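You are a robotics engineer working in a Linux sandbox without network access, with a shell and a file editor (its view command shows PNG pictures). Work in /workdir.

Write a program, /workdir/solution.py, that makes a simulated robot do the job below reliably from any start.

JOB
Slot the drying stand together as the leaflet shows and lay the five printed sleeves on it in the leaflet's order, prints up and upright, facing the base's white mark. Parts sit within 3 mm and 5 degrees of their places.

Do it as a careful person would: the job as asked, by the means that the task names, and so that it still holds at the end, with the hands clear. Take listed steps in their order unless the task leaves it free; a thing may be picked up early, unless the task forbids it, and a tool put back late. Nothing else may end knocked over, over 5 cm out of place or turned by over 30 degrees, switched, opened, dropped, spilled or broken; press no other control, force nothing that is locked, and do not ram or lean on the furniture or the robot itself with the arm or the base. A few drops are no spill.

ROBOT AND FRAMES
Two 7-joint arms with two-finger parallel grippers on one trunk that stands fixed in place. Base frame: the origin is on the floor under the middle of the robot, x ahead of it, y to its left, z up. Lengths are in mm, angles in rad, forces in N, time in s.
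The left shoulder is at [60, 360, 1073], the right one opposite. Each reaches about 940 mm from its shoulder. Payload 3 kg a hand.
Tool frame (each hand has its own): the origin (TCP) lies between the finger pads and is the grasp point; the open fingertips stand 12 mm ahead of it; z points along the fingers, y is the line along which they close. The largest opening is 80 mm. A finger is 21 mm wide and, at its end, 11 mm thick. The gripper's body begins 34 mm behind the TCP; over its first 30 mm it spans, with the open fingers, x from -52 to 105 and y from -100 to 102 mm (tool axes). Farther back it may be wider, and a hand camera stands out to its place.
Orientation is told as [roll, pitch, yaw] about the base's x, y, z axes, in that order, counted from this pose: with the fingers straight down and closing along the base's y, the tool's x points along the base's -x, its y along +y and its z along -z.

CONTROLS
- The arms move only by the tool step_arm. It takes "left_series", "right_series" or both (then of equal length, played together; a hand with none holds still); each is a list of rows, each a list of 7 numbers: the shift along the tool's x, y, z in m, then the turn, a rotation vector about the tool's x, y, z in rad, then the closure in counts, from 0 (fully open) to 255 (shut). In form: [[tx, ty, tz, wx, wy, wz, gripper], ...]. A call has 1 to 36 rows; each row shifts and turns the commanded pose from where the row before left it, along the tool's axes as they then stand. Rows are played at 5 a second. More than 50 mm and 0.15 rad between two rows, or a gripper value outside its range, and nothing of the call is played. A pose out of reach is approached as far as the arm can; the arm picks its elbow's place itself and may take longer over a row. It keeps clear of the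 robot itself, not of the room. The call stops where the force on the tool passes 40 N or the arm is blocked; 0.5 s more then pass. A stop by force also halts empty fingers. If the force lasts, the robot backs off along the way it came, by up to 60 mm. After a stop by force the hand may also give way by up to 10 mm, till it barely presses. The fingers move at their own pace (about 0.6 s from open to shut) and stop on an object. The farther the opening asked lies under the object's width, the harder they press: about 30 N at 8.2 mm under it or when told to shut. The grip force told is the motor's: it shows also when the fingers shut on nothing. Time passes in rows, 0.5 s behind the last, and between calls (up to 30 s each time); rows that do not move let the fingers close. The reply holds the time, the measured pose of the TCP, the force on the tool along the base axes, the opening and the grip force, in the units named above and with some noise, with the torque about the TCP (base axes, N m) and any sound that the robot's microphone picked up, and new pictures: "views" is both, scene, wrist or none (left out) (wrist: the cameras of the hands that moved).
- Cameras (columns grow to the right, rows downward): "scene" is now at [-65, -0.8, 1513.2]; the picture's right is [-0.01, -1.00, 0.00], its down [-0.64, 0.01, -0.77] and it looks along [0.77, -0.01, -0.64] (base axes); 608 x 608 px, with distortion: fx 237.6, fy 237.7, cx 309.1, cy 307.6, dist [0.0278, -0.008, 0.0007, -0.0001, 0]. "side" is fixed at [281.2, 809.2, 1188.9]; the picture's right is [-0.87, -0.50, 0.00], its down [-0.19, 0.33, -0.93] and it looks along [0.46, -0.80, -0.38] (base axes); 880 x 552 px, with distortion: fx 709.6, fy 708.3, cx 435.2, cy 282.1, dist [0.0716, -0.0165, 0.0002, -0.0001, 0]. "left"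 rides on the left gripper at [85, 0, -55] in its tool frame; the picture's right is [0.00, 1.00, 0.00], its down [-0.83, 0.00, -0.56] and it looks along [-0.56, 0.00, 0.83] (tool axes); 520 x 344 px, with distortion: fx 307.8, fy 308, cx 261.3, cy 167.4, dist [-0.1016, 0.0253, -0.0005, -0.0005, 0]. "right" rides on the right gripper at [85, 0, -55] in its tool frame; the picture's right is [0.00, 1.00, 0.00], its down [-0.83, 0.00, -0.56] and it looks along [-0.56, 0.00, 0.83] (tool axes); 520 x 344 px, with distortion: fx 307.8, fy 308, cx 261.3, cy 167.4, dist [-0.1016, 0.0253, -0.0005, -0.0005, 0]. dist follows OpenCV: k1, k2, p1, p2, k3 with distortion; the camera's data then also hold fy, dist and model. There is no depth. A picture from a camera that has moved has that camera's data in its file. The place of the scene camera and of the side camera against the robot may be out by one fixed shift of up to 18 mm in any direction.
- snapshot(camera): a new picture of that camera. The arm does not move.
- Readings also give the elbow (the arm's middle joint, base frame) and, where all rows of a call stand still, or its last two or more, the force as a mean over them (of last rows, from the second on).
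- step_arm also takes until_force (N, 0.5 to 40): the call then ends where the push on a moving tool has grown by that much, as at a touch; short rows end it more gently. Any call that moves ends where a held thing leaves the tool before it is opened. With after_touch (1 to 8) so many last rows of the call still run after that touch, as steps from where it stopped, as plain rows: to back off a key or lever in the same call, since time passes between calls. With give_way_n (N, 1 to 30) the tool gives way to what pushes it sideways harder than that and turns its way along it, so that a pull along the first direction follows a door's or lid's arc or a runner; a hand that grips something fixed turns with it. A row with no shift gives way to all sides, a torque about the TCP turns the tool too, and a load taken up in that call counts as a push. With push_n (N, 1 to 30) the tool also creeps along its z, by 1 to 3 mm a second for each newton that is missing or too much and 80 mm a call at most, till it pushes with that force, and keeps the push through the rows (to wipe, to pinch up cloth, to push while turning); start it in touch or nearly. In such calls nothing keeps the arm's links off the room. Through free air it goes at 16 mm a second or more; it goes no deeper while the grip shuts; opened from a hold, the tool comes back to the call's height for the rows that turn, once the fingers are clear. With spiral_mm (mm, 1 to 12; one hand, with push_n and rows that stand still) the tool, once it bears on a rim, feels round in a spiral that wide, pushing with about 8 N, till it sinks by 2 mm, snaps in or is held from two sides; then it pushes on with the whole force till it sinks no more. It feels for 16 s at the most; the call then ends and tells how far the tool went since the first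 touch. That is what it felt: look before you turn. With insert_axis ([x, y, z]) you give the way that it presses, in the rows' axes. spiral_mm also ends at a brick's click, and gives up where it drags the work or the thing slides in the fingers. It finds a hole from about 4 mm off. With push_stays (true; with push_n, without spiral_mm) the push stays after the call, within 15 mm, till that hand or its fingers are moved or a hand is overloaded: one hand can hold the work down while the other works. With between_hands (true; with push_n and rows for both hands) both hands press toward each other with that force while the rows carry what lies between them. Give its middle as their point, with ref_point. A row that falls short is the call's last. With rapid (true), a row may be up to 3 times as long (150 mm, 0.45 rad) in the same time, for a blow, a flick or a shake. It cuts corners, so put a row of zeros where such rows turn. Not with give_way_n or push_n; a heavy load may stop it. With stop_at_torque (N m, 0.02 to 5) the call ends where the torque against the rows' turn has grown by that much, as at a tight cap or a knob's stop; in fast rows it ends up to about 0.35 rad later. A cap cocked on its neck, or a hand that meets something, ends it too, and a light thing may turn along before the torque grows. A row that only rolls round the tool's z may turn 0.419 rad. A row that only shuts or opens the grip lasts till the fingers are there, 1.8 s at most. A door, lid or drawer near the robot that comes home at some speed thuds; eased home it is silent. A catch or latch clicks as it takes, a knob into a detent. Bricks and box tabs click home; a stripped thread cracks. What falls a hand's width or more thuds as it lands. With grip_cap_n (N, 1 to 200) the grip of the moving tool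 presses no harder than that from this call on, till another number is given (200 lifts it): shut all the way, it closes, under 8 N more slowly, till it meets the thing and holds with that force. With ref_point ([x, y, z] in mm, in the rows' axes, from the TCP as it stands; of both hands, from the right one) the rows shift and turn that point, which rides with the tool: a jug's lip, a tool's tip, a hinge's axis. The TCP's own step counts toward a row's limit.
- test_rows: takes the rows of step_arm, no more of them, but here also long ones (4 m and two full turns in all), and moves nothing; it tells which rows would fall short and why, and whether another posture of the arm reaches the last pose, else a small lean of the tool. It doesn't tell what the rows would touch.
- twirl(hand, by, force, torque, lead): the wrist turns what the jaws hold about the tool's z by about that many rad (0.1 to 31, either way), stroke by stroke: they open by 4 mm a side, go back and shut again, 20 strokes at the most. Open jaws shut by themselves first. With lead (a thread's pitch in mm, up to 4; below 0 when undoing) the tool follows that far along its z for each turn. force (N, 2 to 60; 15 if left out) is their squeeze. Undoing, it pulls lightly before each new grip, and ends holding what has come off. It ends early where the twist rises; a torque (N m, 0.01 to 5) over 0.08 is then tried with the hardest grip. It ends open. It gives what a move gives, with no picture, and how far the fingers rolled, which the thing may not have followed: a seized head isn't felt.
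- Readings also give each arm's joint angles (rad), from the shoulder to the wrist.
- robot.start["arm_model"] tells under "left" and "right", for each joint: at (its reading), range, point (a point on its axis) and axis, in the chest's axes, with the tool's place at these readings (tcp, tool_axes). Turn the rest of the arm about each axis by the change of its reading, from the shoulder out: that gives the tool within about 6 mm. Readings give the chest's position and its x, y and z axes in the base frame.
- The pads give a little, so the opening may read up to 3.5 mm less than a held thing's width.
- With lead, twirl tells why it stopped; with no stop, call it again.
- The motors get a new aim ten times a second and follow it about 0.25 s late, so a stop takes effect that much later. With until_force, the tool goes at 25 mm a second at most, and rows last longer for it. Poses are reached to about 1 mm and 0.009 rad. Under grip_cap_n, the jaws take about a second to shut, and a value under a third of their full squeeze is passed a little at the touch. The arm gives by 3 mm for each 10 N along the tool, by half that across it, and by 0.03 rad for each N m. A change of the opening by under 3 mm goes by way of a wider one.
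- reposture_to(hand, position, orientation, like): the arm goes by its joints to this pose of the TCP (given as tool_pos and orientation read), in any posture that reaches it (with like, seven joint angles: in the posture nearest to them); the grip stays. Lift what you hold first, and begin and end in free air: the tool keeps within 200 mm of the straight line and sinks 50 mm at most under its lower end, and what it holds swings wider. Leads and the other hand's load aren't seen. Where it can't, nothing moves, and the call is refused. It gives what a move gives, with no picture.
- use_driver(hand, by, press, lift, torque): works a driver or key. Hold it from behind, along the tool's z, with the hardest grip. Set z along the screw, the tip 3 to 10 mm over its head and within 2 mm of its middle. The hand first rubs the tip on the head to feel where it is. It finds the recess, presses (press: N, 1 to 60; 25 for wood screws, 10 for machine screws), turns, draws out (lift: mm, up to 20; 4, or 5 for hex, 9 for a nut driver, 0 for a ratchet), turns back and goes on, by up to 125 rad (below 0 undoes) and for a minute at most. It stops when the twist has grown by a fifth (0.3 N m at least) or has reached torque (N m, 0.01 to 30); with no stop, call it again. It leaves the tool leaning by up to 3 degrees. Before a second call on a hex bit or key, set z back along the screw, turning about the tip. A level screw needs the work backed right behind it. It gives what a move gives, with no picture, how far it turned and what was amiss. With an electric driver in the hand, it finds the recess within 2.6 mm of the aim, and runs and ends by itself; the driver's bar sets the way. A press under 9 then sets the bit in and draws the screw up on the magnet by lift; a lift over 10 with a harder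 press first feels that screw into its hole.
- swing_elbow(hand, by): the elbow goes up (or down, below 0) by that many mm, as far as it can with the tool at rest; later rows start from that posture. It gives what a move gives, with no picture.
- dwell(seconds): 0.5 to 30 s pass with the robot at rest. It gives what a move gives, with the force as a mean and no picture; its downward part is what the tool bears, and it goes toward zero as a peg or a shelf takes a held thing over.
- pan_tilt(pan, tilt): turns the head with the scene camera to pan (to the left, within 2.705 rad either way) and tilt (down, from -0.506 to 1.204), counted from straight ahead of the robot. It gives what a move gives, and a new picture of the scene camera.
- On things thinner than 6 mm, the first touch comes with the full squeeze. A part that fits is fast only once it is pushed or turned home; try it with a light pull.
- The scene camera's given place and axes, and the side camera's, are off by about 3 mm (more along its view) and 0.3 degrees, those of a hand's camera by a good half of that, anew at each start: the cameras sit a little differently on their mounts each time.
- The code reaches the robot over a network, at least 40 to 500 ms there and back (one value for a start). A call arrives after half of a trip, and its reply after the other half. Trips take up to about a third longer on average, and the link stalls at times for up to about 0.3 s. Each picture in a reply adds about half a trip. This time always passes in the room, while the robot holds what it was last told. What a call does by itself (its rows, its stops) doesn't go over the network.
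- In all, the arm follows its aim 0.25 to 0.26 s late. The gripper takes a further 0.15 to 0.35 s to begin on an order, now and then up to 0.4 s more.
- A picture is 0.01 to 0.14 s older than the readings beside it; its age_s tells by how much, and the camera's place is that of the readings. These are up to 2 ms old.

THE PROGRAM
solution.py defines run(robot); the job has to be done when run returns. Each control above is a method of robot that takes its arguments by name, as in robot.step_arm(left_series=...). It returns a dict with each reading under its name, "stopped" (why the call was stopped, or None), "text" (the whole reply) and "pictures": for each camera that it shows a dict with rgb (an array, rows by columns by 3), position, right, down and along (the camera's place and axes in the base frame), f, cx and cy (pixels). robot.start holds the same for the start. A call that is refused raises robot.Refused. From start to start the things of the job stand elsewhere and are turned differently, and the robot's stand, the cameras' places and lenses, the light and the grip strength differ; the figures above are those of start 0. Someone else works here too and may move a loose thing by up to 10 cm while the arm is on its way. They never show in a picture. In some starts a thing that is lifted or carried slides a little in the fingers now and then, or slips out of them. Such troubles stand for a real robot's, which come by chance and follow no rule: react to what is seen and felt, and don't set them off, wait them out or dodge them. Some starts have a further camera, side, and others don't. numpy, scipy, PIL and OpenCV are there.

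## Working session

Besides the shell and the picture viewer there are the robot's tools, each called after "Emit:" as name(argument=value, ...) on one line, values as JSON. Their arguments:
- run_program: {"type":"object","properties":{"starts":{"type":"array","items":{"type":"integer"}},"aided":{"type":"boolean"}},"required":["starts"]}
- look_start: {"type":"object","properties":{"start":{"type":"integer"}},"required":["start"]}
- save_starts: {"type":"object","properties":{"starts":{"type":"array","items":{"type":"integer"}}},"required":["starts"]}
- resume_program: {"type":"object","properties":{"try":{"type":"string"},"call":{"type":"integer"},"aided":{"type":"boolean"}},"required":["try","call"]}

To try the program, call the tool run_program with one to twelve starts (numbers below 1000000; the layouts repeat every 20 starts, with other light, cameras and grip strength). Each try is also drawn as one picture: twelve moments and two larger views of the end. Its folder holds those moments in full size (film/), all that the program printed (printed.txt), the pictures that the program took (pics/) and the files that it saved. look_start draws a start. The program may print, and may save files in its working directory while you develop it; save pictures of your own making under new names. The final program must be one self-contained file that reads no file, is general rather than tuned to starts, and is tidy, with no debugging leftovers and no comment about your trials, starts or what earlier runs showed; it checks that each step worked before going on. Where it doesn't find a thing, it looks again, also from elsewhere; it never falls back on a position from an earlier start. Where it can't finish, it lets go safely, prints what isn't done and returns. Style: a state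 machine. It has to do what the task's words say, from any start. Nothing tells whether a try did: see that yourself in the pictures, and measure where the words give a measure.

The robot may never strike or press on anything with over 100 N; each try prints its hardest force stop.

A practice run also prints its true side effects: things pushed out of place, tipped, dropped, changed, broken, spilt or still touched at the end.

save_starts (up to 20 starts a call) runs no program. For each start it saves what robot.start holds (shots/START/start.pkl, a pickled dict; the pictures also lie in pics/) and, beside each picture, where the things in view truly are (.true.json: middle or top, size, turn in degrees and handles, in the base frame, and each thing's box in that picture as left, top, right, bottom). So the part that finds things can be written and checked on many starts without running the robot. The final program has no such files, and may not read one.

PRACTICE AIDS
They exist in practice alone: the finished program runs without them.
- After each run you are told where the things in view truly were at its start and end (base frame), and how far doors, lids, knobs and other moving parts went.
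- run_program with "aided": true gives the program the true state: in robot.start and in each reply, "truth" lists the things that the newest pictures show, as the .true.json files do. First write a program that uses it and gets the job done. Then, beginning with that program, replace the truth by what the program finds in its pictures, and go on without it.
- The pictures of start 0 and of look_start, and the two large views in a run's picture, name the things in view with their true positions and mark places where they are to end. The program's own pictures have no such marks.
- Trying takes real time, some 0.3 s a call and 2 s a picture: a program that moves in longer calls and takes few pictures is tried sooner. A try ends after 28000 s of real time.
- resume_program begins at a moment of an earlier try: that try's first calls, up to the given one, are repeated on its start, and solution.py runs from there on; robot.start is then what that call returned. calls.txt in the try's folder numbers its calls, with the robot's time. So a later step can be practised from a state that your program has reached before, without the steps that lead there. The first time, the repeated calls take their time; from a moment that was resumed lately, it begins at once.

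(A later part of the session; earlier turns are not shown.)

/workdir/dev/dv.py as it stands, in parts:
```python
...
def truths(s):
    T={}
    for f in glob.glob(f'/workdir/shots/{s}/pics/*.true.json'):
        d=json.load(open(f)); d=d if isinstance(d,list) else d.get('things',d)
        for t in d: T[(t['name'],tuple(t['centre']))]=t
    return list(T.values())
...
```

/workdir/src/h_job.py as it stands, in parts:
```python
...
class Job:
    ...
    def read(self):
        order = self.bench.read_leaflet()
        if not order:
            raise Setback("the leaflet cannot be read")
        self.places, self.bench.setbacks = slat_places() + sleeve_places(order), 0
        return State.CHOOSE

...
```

```bash
cd /workdir && for f in runs/02[3-7]_*/log.txt; do echo "$(dirname $f | sed 's/runs.//') $(grep -m1 'best_fit base' $f | cut -c21-130) $(grep -m1 'best_fit leaflet' $f | cut -c25-110)"; done | sed "s/[']//g"
```

```text
023_start100  [((745.1,-2.8,767.1|-3.8,0.0), 0.89), ((722.4,-1.4,767.1|-3.6,0.0), 0.53)]  [((1085.8,-10.1,889.7|-95.7,62.0), 0.89), ((1135.7,-19.4,872.8|-97.9,62.0), 0.72)
023_start110  [((603.4,148.9,767.1|-91.6,0.0), 0.76), ((603.8,170.3,767.1|-91.1,0.0), 0.6)]  [((930.9,132.4,882.9|-88.0,62.0), 0.8), ((962.6,147.9,876.0|-92.2,62.0), 0.56), (
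023_start111  [((573.3,91.5,767.2|-86.1,0.0), 0.72), ((614.8,-194.5,767.0|-89.8,0.0), 0.59)]  [((894.5,69.0,876.9|-95.0,62.0), 0.75), ((889.0,58.7,874.6|-92.3,62.0), 0.57), (
023_start112  [((604.7,163.2,767.1|-90.5,0.0), 0.89), ((591.0,-139.8,767.0|-84.3,0.0), 0.61)]  [((900.3,142.9,880.1|-88.4,62.0), 0.82), ((918.7,142.4,879.3|-91.1,62.0), 0.62), 
023_start113  [((560.2,-6.5,767.2|-86.6,0.0), 0.96), ((570.3,-304.0,767.0|-86.9,0.0), 0.69)]  [((837.2,21.1,886.7|-89.0,62.0), 0.86), ((838.9,23.0,879.7|-91.6,62.0), 0.84), (
023_start114  [((529.7,-9.4,767.2|-93.6,0.0), 0.74), ((458.5,-324.0,767.0|-93.2,0.0), 0.57)]  [((833.1,-22.4,876.7|-90.0,62.0), 0.67), ((849.4,-31.0,871.7|-84.9,62.0), 0.58), 
023_start115  [((492.0,63.8,767.2|-87.9,0.0), 0.72), ((505.0,-238.2,766.9|-89.0,0.0), 0.63)]  [((786.0,67.1,873.9|-84.6,62.0), 0.67), ((794.2,-11.9,875.1|-83.6,62.0), 0.54), (
023_start116  [((478.2,68.2,767.2|-88.6,0.0), 0.87), ((482.7,-225.3,767.0|-95.5,0.0), 0.63)]  [((761.8,55.0,882.3|-86.5,62.0), 0.9), ((775.7,52.1,870.5|-86.7,62.0), 0.75), ((
023_start117  [((533.5,102.1,767.0|-90.5,0.0), 0.84), ((533.7,120.9,767.0|-90.7,0.0), 0.6)]  [((824.8,124.4,882.4|-84.7,61.9), 0.83), ((825.1,124.8,876.4|-85.1,62.0), 0.79), 
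023_start118  [((584.6,65.9,767.1|88.0,0.0), 0.74), ((577.6,-291.8,767.0|-89.6,0.0), 0.36)]  [((950.0,39.0,881.4|-94.2,62.0), 0.81), ((975.6,34.9,876.1|-94.5,62.0), 0.7), ((
023_start119  [((502.5,112.7,767.2|-91.3,0.0), 0.72), ((502.8,133.5,767.1|-89.9,0.0), 0.6)]  [((837.3,106.4,881.7|-84.4,62.0), 0.81), ((840.4,105.8,879.2|-84.4,62.0), 0.72), 
024_start100  [((745.1,-2.8,767.1|-3.8,0.0), 0.89), ((722.3,-1.4,767.1|-3.5,0.0), 0.53)]  [((1135.2,-19.3,872.9|-97.9,62.0), 0.72), ((1111.8,-15.1,872.4|-96.3,62.0), 0.7),
024_start112  [((604.6,163.2,767.1|-90.5,0.0), 0.9), ((591.8,-139.8,767.0|-84.3,0.0), 0.6)]  [((900.8,142.8,879.6|-88.0,62.0), 0.79), ((921.2,142.2,878.1|-90.5,62.0), 0.63), 
024_start120  [((750.5,-9.3,767.2|-3.6,0.0), 0.95), ((736.4,-302.1,767.0|-92.7,0.0), 0.59)]  [((1097.4,-16.0,882.8|-94.7,62.0), 0.88), ((1130.2,-22.1,874.8|-94.3,62.0), 0.66)
024_start121  [((471.2,43.8,767.1|-90.7,0.0), 0.61), ((471.7,25.3,767.1|-89.8,0.0), 0.54)]  [((763.0,82.8,870.8|-92.5,62.0), 0.82), ((792.9,80.1,875.8|-92.5,62.0), 0.75), (
024_start122  [((503.6,101.1,767.2|-89.6,0.0), 0.9), ((503.7,118.6,767.1|-90.6,0.0), 0.58)]  [((812.8,75.1,880.0|-89.2,62.0), 0.84), ((837.8,71.6,875.1|-88.6,62.0), 0.69), (
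024_start123  [((607.9,-47.8,767.2|-91.0,0.0), 0.69), ((608.3,-20.4,767.1|-90.3,0.0), 0.55)]  [((936.5,-14.9,876.4|-94.5,62.0), 0.65), ((914.8,-24.0,878.1|-93.3,62.0), 0.63), 
024_start130  [((607.5,147.4,767.1|-91.8,0.0), 0.93), ((608.3,167.9,767.1|-91.5,0.0), 0.71)]  [((935.2,134.3,884.5|-89.8,61.9), 0.86), ((938.3,134.2,875.7|-88.7,62.0), 0.82), 
024_start132  [((602.1,153.9,767.2|-90.6,0.0), 0.9), ((586.2,-148.4,767.0|-84.6,0.0), 0.64)]  [((919.2,132.0,877.4|-90.8,62.0), 0.74), ((904.5,132.9,876.1|-90.8,62.0), 0.66), 
024_start138  [((587.7,69.5,767.2|88.1,0.0), 0.69), ((651.9,-291.6,767.0|-90.1,0.0), 0.43)]  [((975.1,38.0,880.1|-94.2,62.0), 0.69), ((957.6,25.5,879.0|-94.4,62.0), 0.52), (
024_start140  [((745.6,-19.2,767.2|-4.4,0.0), 0.75), ((719.0,-17.6,767.1|-3.2,0.0), 0.55)]  [((1122.9,-35.8,879.7|-95.2,62.0), 0.78), ((1106.5,-33.1,877.2|-95.6,62.0), 0.69)
025_start40  [((741.9,-3.3,767.1|-3.1,0.0), 0.66), ((714.5,-1.1,767.1|-2.3,0.0), 0.51)]  [((1079.2,-9.8,894.3|-96.2,62.0), 0.83), ((1114.9,-16.9,869.4|-96.5,62.0), 0.65),
025_start43  [((608.5,-47.0,767.1|-91.0,0.0), 0.76), ((609.0,-19.8,767.1|-90.4,0.0), 0.63)]  [((911.4,-20.8,881.4|-92.9,62.0), 0.78), ((931.4,-25.2,879.4|-92.7,62.0), 0.67), 
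025_start50  [((603.2,155.0,767.1|-91.4,0.0), 0.74), ((603.9,176.4,767.1|-91.0,0.0), 0.6)]  [((968.9,137.0,875.1|-91.6,62.0), 0.72), ((946.1,137.4,877.2|-95.7,62.1), 0.67), 
025_start52  [((600.6,155.0,767.1|-90.4,0.0), 0.92), ((518.1,-153.5,767.0|-84.6,0.0), 0.61)]  [((889.2,136.3,888.5|-91.1,61.9), 0.94), ((908.3,135.4,870.6|-91.4,62.0), 0.69), 
025_start55  [((486.0,66.0,767.2|-88.8,0.0), 0.81), ((428.0,-234.5,767.0|-89.4,0.0), 0.66)]  [((771.4,69.0,881.9|-84.4,62.0), 0.87), ((793.7,66.7,875.8|-84.8,62.0), 0.64), (
025_start58  [((576.1,62.0,767.2|88.1,0.0), 0.88), ((571.7,-293.8,767.0|-89.9,0.0), 0.36)]  [((954.8,34.2,871.0|-96.4,62.0), 0.69), ((967.8,31.9,875.3|-93.7,62.0), 0.62), (
026_start141  [((477.0,40.9,767.1|-90.9,0.0), 0.69), ((477.7,17.1,767.1|-89.7,0.0), 0.56)]  [((791.6,72.4,890.1|-87.8,62.0), 0.8), ((794.3,73.5,878.3|-91.9,62.0), 0.74), ((
026_start142  [((514.5,113.7,767.2|-89.8,0.0), 0.67), ((514.7,129.9,767.1|-91.6,0.0), 0.56)]  [((844.5,80.9,879.9|-88.5,62.0), 0.75), ((840.2,82.3,873.2|-92.6,62.0), 0.7), ((
026_start143  [((608.2,-47.1,767.2|-91.2,0.0), 0.93), ((608.8,-18.8,767.1|-90.6,0.0), 0.58)]  [((911.6,-20.0,878.6|-92.7,62.0), 0.82), ((934.5,-25.3,873.9|-91.9,62.0), 0.67), 
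026_start144  [((681.9,106.8,767.1|-87.7,0.0), 0.8), ((610.7,-213.5,767.0|-90.1,0.0), 0.58)]  [((936.9,74.1,863.5|-85.2,62.0), 0.74), ((980.4,73.2,877.3|-86.8,62.0), 0.72), (
026_start145  [((495.9,112.2,767.2|-90.0,0.0), 0.75), ((423.0,-248.2,767.0|-89.4,0.0), 0.41)]  [((779.6,74.8,872.1|-91.1,62.0), 0.73), ((789.4,73.7,877.3|-90.4,62.0), 0.7), ((
026_start146  [((700.0,3.8,767.1|-92.7,0.0), 0.83), ((614.3,-309.6,767.0|-91.0,0.0), 0.63)]  [((976.1,-18.8,884.8|-92.9,62.0), 0.84), ((927.0,-26.0,879.8|-91.3,62.0), 0.66), 
026_start147  [((600.2,-69.8,767.1|-91.2,0.0), 0.71), ((600.3,-88.0,767.1|-90.0,0.0), 0.61)]  [((895.6,-41.7,880.3|-87.0,62.0), 0.82), ((915.2,-46.9,878.5|-85.5,62.0), 0.74), 
026_start148  [((574.4,-55.1,767.2|-93.0,0.0), 0.9), ((573.4,-79.7,767.1|-92.2,0.0), 0.62)]  [((890.3,-19.4,888.2|-89.3,61.9), 0.93), ((893.5,-17.8,884.2|-91.0,62.0), 0.88), 
026_start149  [((505.9,-44.5,767.2|-85.9,0.0), 0.7), ((504.3,-17.0,767.1|-86.9,0.0), 0.49)]  [((825.9,-39.1,877.9|-88.6,62.0), 0.66), ((832.0,1.0,874.0|-90.5,62.0), 0.46), (
026_start150  [((595.9,146.4,767.1|-91.7,0.0), 0.86), ((596.4,168.1,767.1|-91.2,0.0), 0.67)]  [((924.2,132.9,878.6|-88.3,62.0), 0.84), ((947.5,131.7,874.4|-89.5,62.0), 0.68), 
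027_start151  [((584.3,-191.1,766.9|90.2,0.0), 0.69), ((581.1,94.8,767.1|-85.9,0.0), 0.64)]  [((874.3,73.7,864.8|-88.4,62.1), 0.79), ((910.5,72.0,875.6|-98.8,62.0), 0.72), (
027_start152  [((599.3,160.6,767.1|-90.6,0.0), 0.9), ((586.4,-144.5,767.0|-84.6,0.0), 0.64)]  [((905.7,139.1,874.0|-91.3,62.0), 0.69), ((932.2,151.4,872.0|-88.1,62.0), 0.67), 
027_start153  [((561.8,-4.4,767.2|-86.3,0.0), 0.79), ((570.9,-305.5,767.0|-86.9,0.0), 0.67)]  [((839.7,24.0,879.4|-90.8,62.0), 0.81), ((839.4,23.5,886.5|-90.0,61.9), 0.74), (
027_start154  [((532.0,-4.7,767.1|-93.4,0.0), 0.64), ((534.3,22.8,767.0|-90.2,0.0), 0.54)]  [((811.6,-13.8,871.7|-92.4,62.0), 0.78), ((832.1,-18.1,882.7|-89.7,62.0), 0.7), (
027_start155  [((488.4,68.7,767.2|-88.2,0.0), 0.73), ((499.1,-233.2,767.0|-89.4,0.0), 0.68)]  [((769.5,68.3,892.8|-81.0,62.0), 0.84), ((790.7,66.0,869.2|-83.4,62.0), 0.79), (
027_start156  [((477.0,60.5,767.3|-88.4,0.0), 0.93), ((415.8,-226.0,767.0|-95.5,0.0), 0.61)]  [((764.1,47.5,877.2|-86.5,62.0), 0.84), ((764.3,44.8,884.4|-82.8,62.0), 0.8), ((
027_start157  [((539.1,100.6,767.1|-90.8,0.0), 0.82), ((539.7,119.5,767.1|-91.5,0.0), 0.6)]  [((829.4,121.8,878.5|-86.1,62.0), 0.84), ((846.0,106.8,873.2|-83.2,62.0), 0.54), 
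027_start158  [((587.5,57.0,767.1|88.0,0.0), 0.64), ((588.9,71.5,767.1|90.0,0.0), 0.5)]  [((962.0,26.6,878.7|-95.1,62.0), 0.7), ((966.5,38.7,877.5|-97.2,62.0), 0.61), ((
027_start159  [((507.3,116.4,767.2|-91.1,0.0), 0.68), ((507.4,134.6,767.1|-90.1,0.0), 0.56)]  [((841.5,105.3,882.6|-85.0,62.0), 0.78), ((869.6,103.5,875.2|-86.4,62.0), 0.74), 
027_start160  [((736.9,-9.8,767.1|-3.6,0.0), 0.94), ((714.7,-8.4,767.1|-3.6,0.0), 0.61)]  [((1084.5,-16.8,880.1|-95.0,62.0), 0.91), ((1084.9,-16.9,879.5|-95.0,62.0), 0.91)
```

```bash
cd /workdir && cat > dev/t_survey0.py <<'E'
exec(open('/workdir/dev/dv.py').read())
import re,time
def cases():
    seen=set()
    for d in sorted(glob.glob('/workdir/runs/0*_start*')):
        s=int(d.split('start')[1]); f=sorted(glob.glob(d+'/pics/00[1-9]_scene.png'))
        if s in seen or not f or int(d.split('/')[-1][:3])<10: continue
        seen.add(s); T=truths(s%20); g=lambda n:([t for t in T if t['name']==n] or [None])[0]
        yield s,f[0],g('stand base'),g('leaflet')
if __name__=='__main__':
    for s,f,b,l in cases(): print(s,f.split('/')[-3],b['centre'],b['yaw'],l and (l['centre'],l['yaw'],l.get('size')))
E
python3 dev/t_survey0.py | awk 'NR<=24 || 0' ; python3 dev/t_survey0.py | wc -l; nproc
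```

```text
45 020_start45 [486.0, 113.0, 753.0] -90.0 ([788.0, 82.0, 873.0], -90.0, [420.0, 193.0, 265.0])
46 020_start46 [687.0, -1.0, 753.0] -92.0 None
47 020_start47 [589.0, -63.0, 753.0] -91.0 None
42 021_start42 [503.0, 105.0, 753.0] -90.0 ([840.0, 80.0, 873.0], -88.0, [420.0, 193.0, 265.0])
48 021_start48 [564.0, -60.0, 753.0] -93.0 ([913.0, -23.0, 873.0], -90.0, [420.0, 193.0, 265.0])
49 021_start49 [497.0, -46.0, 753.0] -86.0 ([824.0, -38.0, 873.0], -87.0, [420.0, 193.0, 265.0])
100 022_start100 [730.0, -9.0, 753.0] -4.0 None
101 022_start101 [459.0, 39.0, 753.0] -91.0 ([798.0, 74.0, 873.0], -92.0, [420.0, 193.0, 265.0])
102 022_start102 [503.0, 105.0, 753.0] -90.0 ([840.0, 80.0, 873.0], -88.0, [420.0, 193.0, 265.0])
103 022_start103 [598.0, -50.0, 753.0] -91.0 ([928.0, -23.0, 873.0], -92.0, [420.0, 193.0, 265.0])
104 022_start104 [671.0, 104.0, 753.0] -88.0 None
105 022_start105 [486.0, 113.0, 753.0] -90.0 ([788.0, 82.0, 873.0], -90.0, [420.0, 193.0, 265.0])
106 022_start106 [687.0, -1.0, 753.0] -92.0 None
107 022_start107 [589.0, -63.0, 753.0] -91.0 None
108 022_start108 [564.0, -60.0, 753.0] -93.0 ([913.0, -23.0, 873.0], -90.0, [420.0, 193.0, 265.0])
109 022_start109 [497.0, -46.0, 753.0] -86.0 ([824.0, -38.0, 873.0], -87.0, [420.0, 193.0, 265.0])
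110 023_start110 [594.0, 147.0, 753.0] -92.0 None
111 023_start111 [565.0, 96.0, 753.0] -86.0 None
112 023_start112 [591.0, 154.0, 753.0] -90.0 None
113 023_start113 [556.0, -6.0, 753.0] -86.0 ([862.0, 23.0, 873.0], -91.0, [420.0, 193.0, 265.0])
114 023_start114 [517.0, -2.0, 753.0] -93.0 ([841.0, -9.0, 873.0], -88.0, [420.0, 193.0, 265.0])
115 023_start115 [480.0, 60.0, 753.0] -88.0 ([793.0, 67.0, 873.0], -84.0, [420.0, 193.0, 265.0])
116 023_start116 [469.0, 64.0, 753.0] -89.0 ([781.0, 51.0, 873.0], -86.0, [420.0, 193.0, 265.0])
117 023_start117 [528.0, 101.0, 753.0] -91.0 ([845.0, 126.0, 873.0], -86.0, [420.0, 193.0, 265.0])
60
2
```

View /workdir/dev/leaf.png

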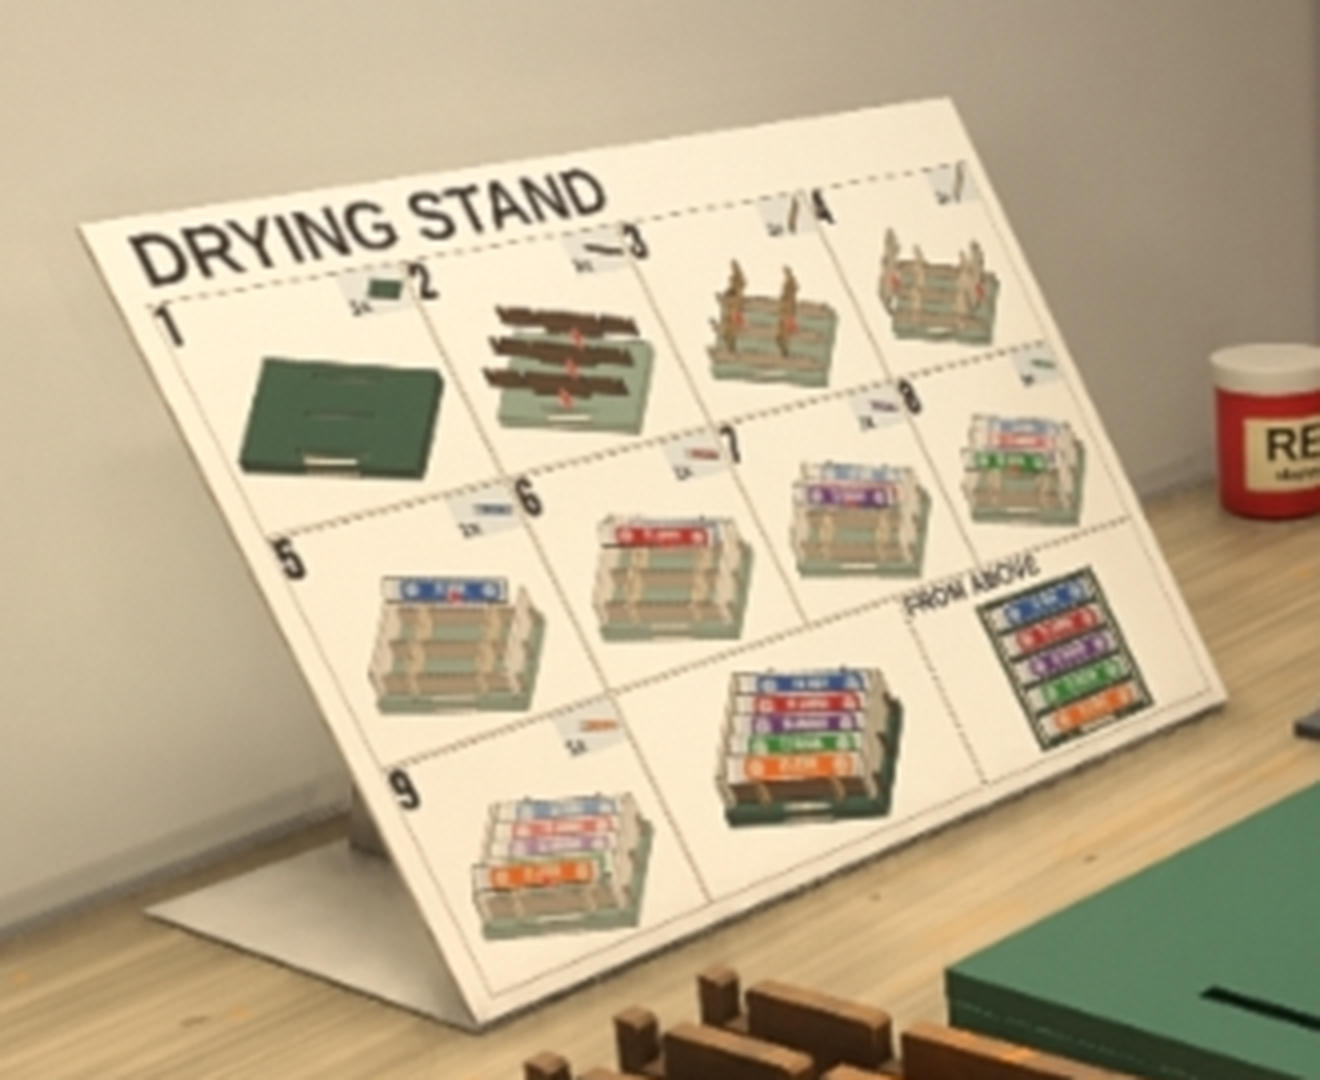

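Emit:
save_starts(starts=[900,901,902,903,904,905,906,907,908,909,910,911,912,913,914,915,916,917,918,919])

```text
shots/900: start.pkl, pics/000_scene.true.json, pics/000_right.true.json, pics/000_left.true.json, pics/000_side.true.json
shots/901: start.pkl, pics/000_scene.true.json, pics/000_right.true.json, pics/000_left.true.json, pics/000_side.true.json
shots/902: start.pkl, pics/000_scene.true.json, pics/000_right.true.json, pics/000_left.true.json, pics/000_side.true.json
shots/903: start.pkl, pics/000_scene.true.json, pics/000_right.true.json, pics/000_left.true.json, pics/000_side.true.json
shots/904: start.pkl, pics/000_scene.true.json, pics/000_right.true.json, pics/000_left.true.json, pics/000_side.true.json
shots/905: start.pkl, pics/000_scene.true.json, pics/000_right.true.json, pics/000_left.true.json, pics/000_side.true.json
shots/906: start.pkl, pics/000_scene.true.json, pics/000_right.true.json, pics/000_left.true.json, pics/000_side.true.json
shots/907: start.pkl, pics/000_scene.true.json, pics/000_right.true.json, pics/000_left.true.json, pics/000_side.true.json
shots/908: start.pkl, pics/000_scene.true.json, pics/000_right.true.json, pics/000_left.true.json, pics/000_side.true.json
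shots/909: start.pkl, pics/000_scene.true.json, pics/000_right.true.json, pics/000_left.true.json, pics/000_side.true.json
shots/910: start.pkl, pics/000_scene.true.json, pics/000_right.true.json, pics/000_left.true.json, pics/000_side.true.json
shots/911: start.pkl, pics/000_scene.true.json, pics/000_right.true.json, pics/000_left.true.json, pics/000_side.true.json
shots/912: start.pkl, pics/000_scene.true.json, pics/000_right.true.json, pics/000_left.true.json, pics/000_side.true.json
shots/913: start.pkl, pics/000_scene.true.json, pics/000_right.true.json, pics/000_left.true.json, pics/000_side.true.json
shots/914: start.pkl, pics/000_scene.true.json, pics/000_right.true.json, pics/000_left.true.json, pics/000_side.true.json
shots/915: start.pkl, pics/000_scene.true.json, pics/000_right.true.json, pics/000_left.true.json, pics/000_side.true.json
shots/916: start.pkl, pics/000_scene.true.json, pics/000_right.true.json, pics/000_left.true.json, pics/000_side.true.json
shots/917: start.pkl, pics/000_scene.true.json, pics/000_right.true.json, pics/000_left.true.json, pics/000_side.true.json
shots/918: start.pkl, pics/000_scene.true.json, pics/000_right.true.json, pics/000_left.true.json, pics/000_side.true.json
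shots/919: start.pkl, pics/000_scene.true.json, pics/000_right.true.json, pics/000_left.true.json, pics/000_side.true.json
```

Emit:
save_starts(starts=[920,921,922,923,924,925,926,927,928,929,930,931,932,933,934,935,936,937,938,939])

```text
shots/920: start.pkl, pics/000_scene.true.json, pics/000_right.true.json, pics/000_left.true.json, pics/000_side.true.json
shots/921: start.pkl, pics/000_scene.true.json, pics/000_right.true.json, pics/000_left.true.json, pics/000_side.true.json
shots/922: start.pkl, pics/000_scene.true.json, pics/000_right.true.json, pics/000_left.true.json, pics/000_side.true.json
shots/923: start.pkl, pics/000_scene.true.json, pics/000_right.true.json, pics/000_left.true.json, pics/000_side.true.json
shots/924: start.pkl, pics/000_scene.true.json, pics/000_right.true.json, pics/000_left.true.json, pics/000_side.true.json
shots/925: start.pkl, pics/000_scene.true.json, pics/000_right.true.json, pics/000_left.true.json, pics/000_side.true.json
shots/926: start.pkl, pics/000_scene.true.json, pics/000_right.true.json, pics/000_left.true.json, pics/000_side.true.json
shots/927: start.pkl, pics/000_scene.true.json, pics/000_right.true.json, pics/000_left.true.json, pics/000_side.true.json
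shots/928: start.pkl, pics/000_scene.true.json, pics/000_right.true.json, pics/000_left.true.json, pics/000_side.true.json
shots/929: start.pkl, pics/000_scene.true.json, pics/000_right.true.json, pics/000_left.true.json, pics/000_side.true.json
shots/930: start.pkl, pics/000_scene.true.json, pics/000_right.true.json, pics/000_left.true.json, pics/000_side.true.json
shots/931: start.pkl, pics/000_scene.true.json, pics/000_right.true.json, pics/000_left.true.json, pics/000_side.true.json
shots/932: start.pkl, pics/000_scene.true.json, pics/000_right.true.json, pics/000_left.true.json, pics/000_side.true.json
shots/933: start.pkl, pics/000_scene.true.json, pics/000_right.true.json, pics/000_left.true.json, pics/000_side.true.json
shots/934: start.pkl, pics/000_scene.true.json, pics/000_right.true.json, pics/000_left.true.json, pics/000_side.true.json
shots/935: start.pkl, pics/000_scene.true.json, pics/000_right.true.json, pics/000_left.true.json, pics/000_side.true.json
shots/936: start.pkl, pics/000_scene.true.json, pics/000_right.true.json, pics/000_left.true.json, pics/000_side.true.json
shots/937: start.pkl, pics/000_scene.true.json, pics/000_right.true.json, pics/000_left.true.json, pics/000_side.true.json
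shots/938: start.pkl, pics/000_scene.true.json, pics/000_right.true.json, pics/000_left.true.json, pics/000_side.true.json
shots/939: start.pkl, pics/000_scene.true.json, pics/000_right.true.json, pics/000_left.true.json, pics/000_side.true.json
```

Emit:
save_starts(starts=[940,941,942,943,944,945,946,947,948,949,950,951,952,953,954,955,956,957,958,959])

```text
shots/940: start.pkl, pics/000_scene.true.json, pics/000_right.true.json, pics/000_left.true.json, pics/000_side.true.json
shots/941: start.pkl, pics/000_scene.true.json, pics/000_right.true.json, pics/000_left.true.json, pics/000_side.true.json
shots/942: start.pkl, pics/000_scene.true.json, pics/000_right.true.json, pics/000_left.true.json, pics/000_side.true.json
shots/943: start.pkl, pics/000_scene.true.json, pics/000_right.true.json, pics/000_left.true.json, pics/000_side.true.json
shots/944: start.pkl, pics/000_scene.true.json, pics/000_right.true.json, pics/000_left.true.json, pics/000_side.true.json
shots/945: start.pkl, pics/000_scene.true.json, pics/000_right.true.json, pics/000_left.true.json, pics/000_side.true.json
shots/946: start.pkl, pics/000_scene.true.json, pics/000_right.true.json, pics/000_left.true.json, pics/000_side.true.json
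shots/947: start.pkl, pics/000_scene.true.json, pics/000_right.true.json, pics/000_left.true.json, pics/000_side.true.json
shots/948: start.pkl, pics/000_scene.true.json, pics/000_right.true.json, pics/000_left.true.json, pics/000_side.true.json
shots/949: start.pkl, pics/000_scene.true.json, pics/000_right.true.json, pics/000_left.true.json, pics/000_side.true.json
shots/950: start.pkl, pics/000_scene.true.json, pics/000_right.true.json, pics/000_left.true.json, pics/000_side.true.json
shots/951: start.pkl, pics/000_scene.true.json, pics/000_right.true.json, pics/000_left.true.json, pics/000_side.true.json
shots/952: start.pkl, pics/000_scene.true.json, pics/000_right.true.json, pics/000_left.true.json, pics/000_side.true.json
shots/953: start.pkl, pics/000_scene.true.json, pics/000_right.true.json, pics/000_left.true.json, pics/000_side.true.json
shots/954: start.pkl, pics/000_scene.true.json, pics/000_right.true.json, pics/000_left.true.json, pics/000_side.true.json
shots/955: start.pkl, pics/000_scene.true.json, pics/000_right.true.json, pics/000_left.true.json, pics/000_side.true.json
shots/956: start.pkl, pics/000_scene.true.json, pics/000_right.true.json, pics/000_left.true.json, pics/000_side.true.json
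shots/957: start.pkl, pics/000_scene.true.json, pics/000_right.true.json, pics/000_left.true.json, pics/000_side.true.json
shots/958: start.pkl, pics/000_scene.true.json, pics/000_right.true.json, pics/000_left.true.json, pics/000_side.true.json
shots/959: start.pkl, pics/000_scene.true.json, pics/000_right.true.json, pics/000_left.true.json, pics/000_side.true.json
```

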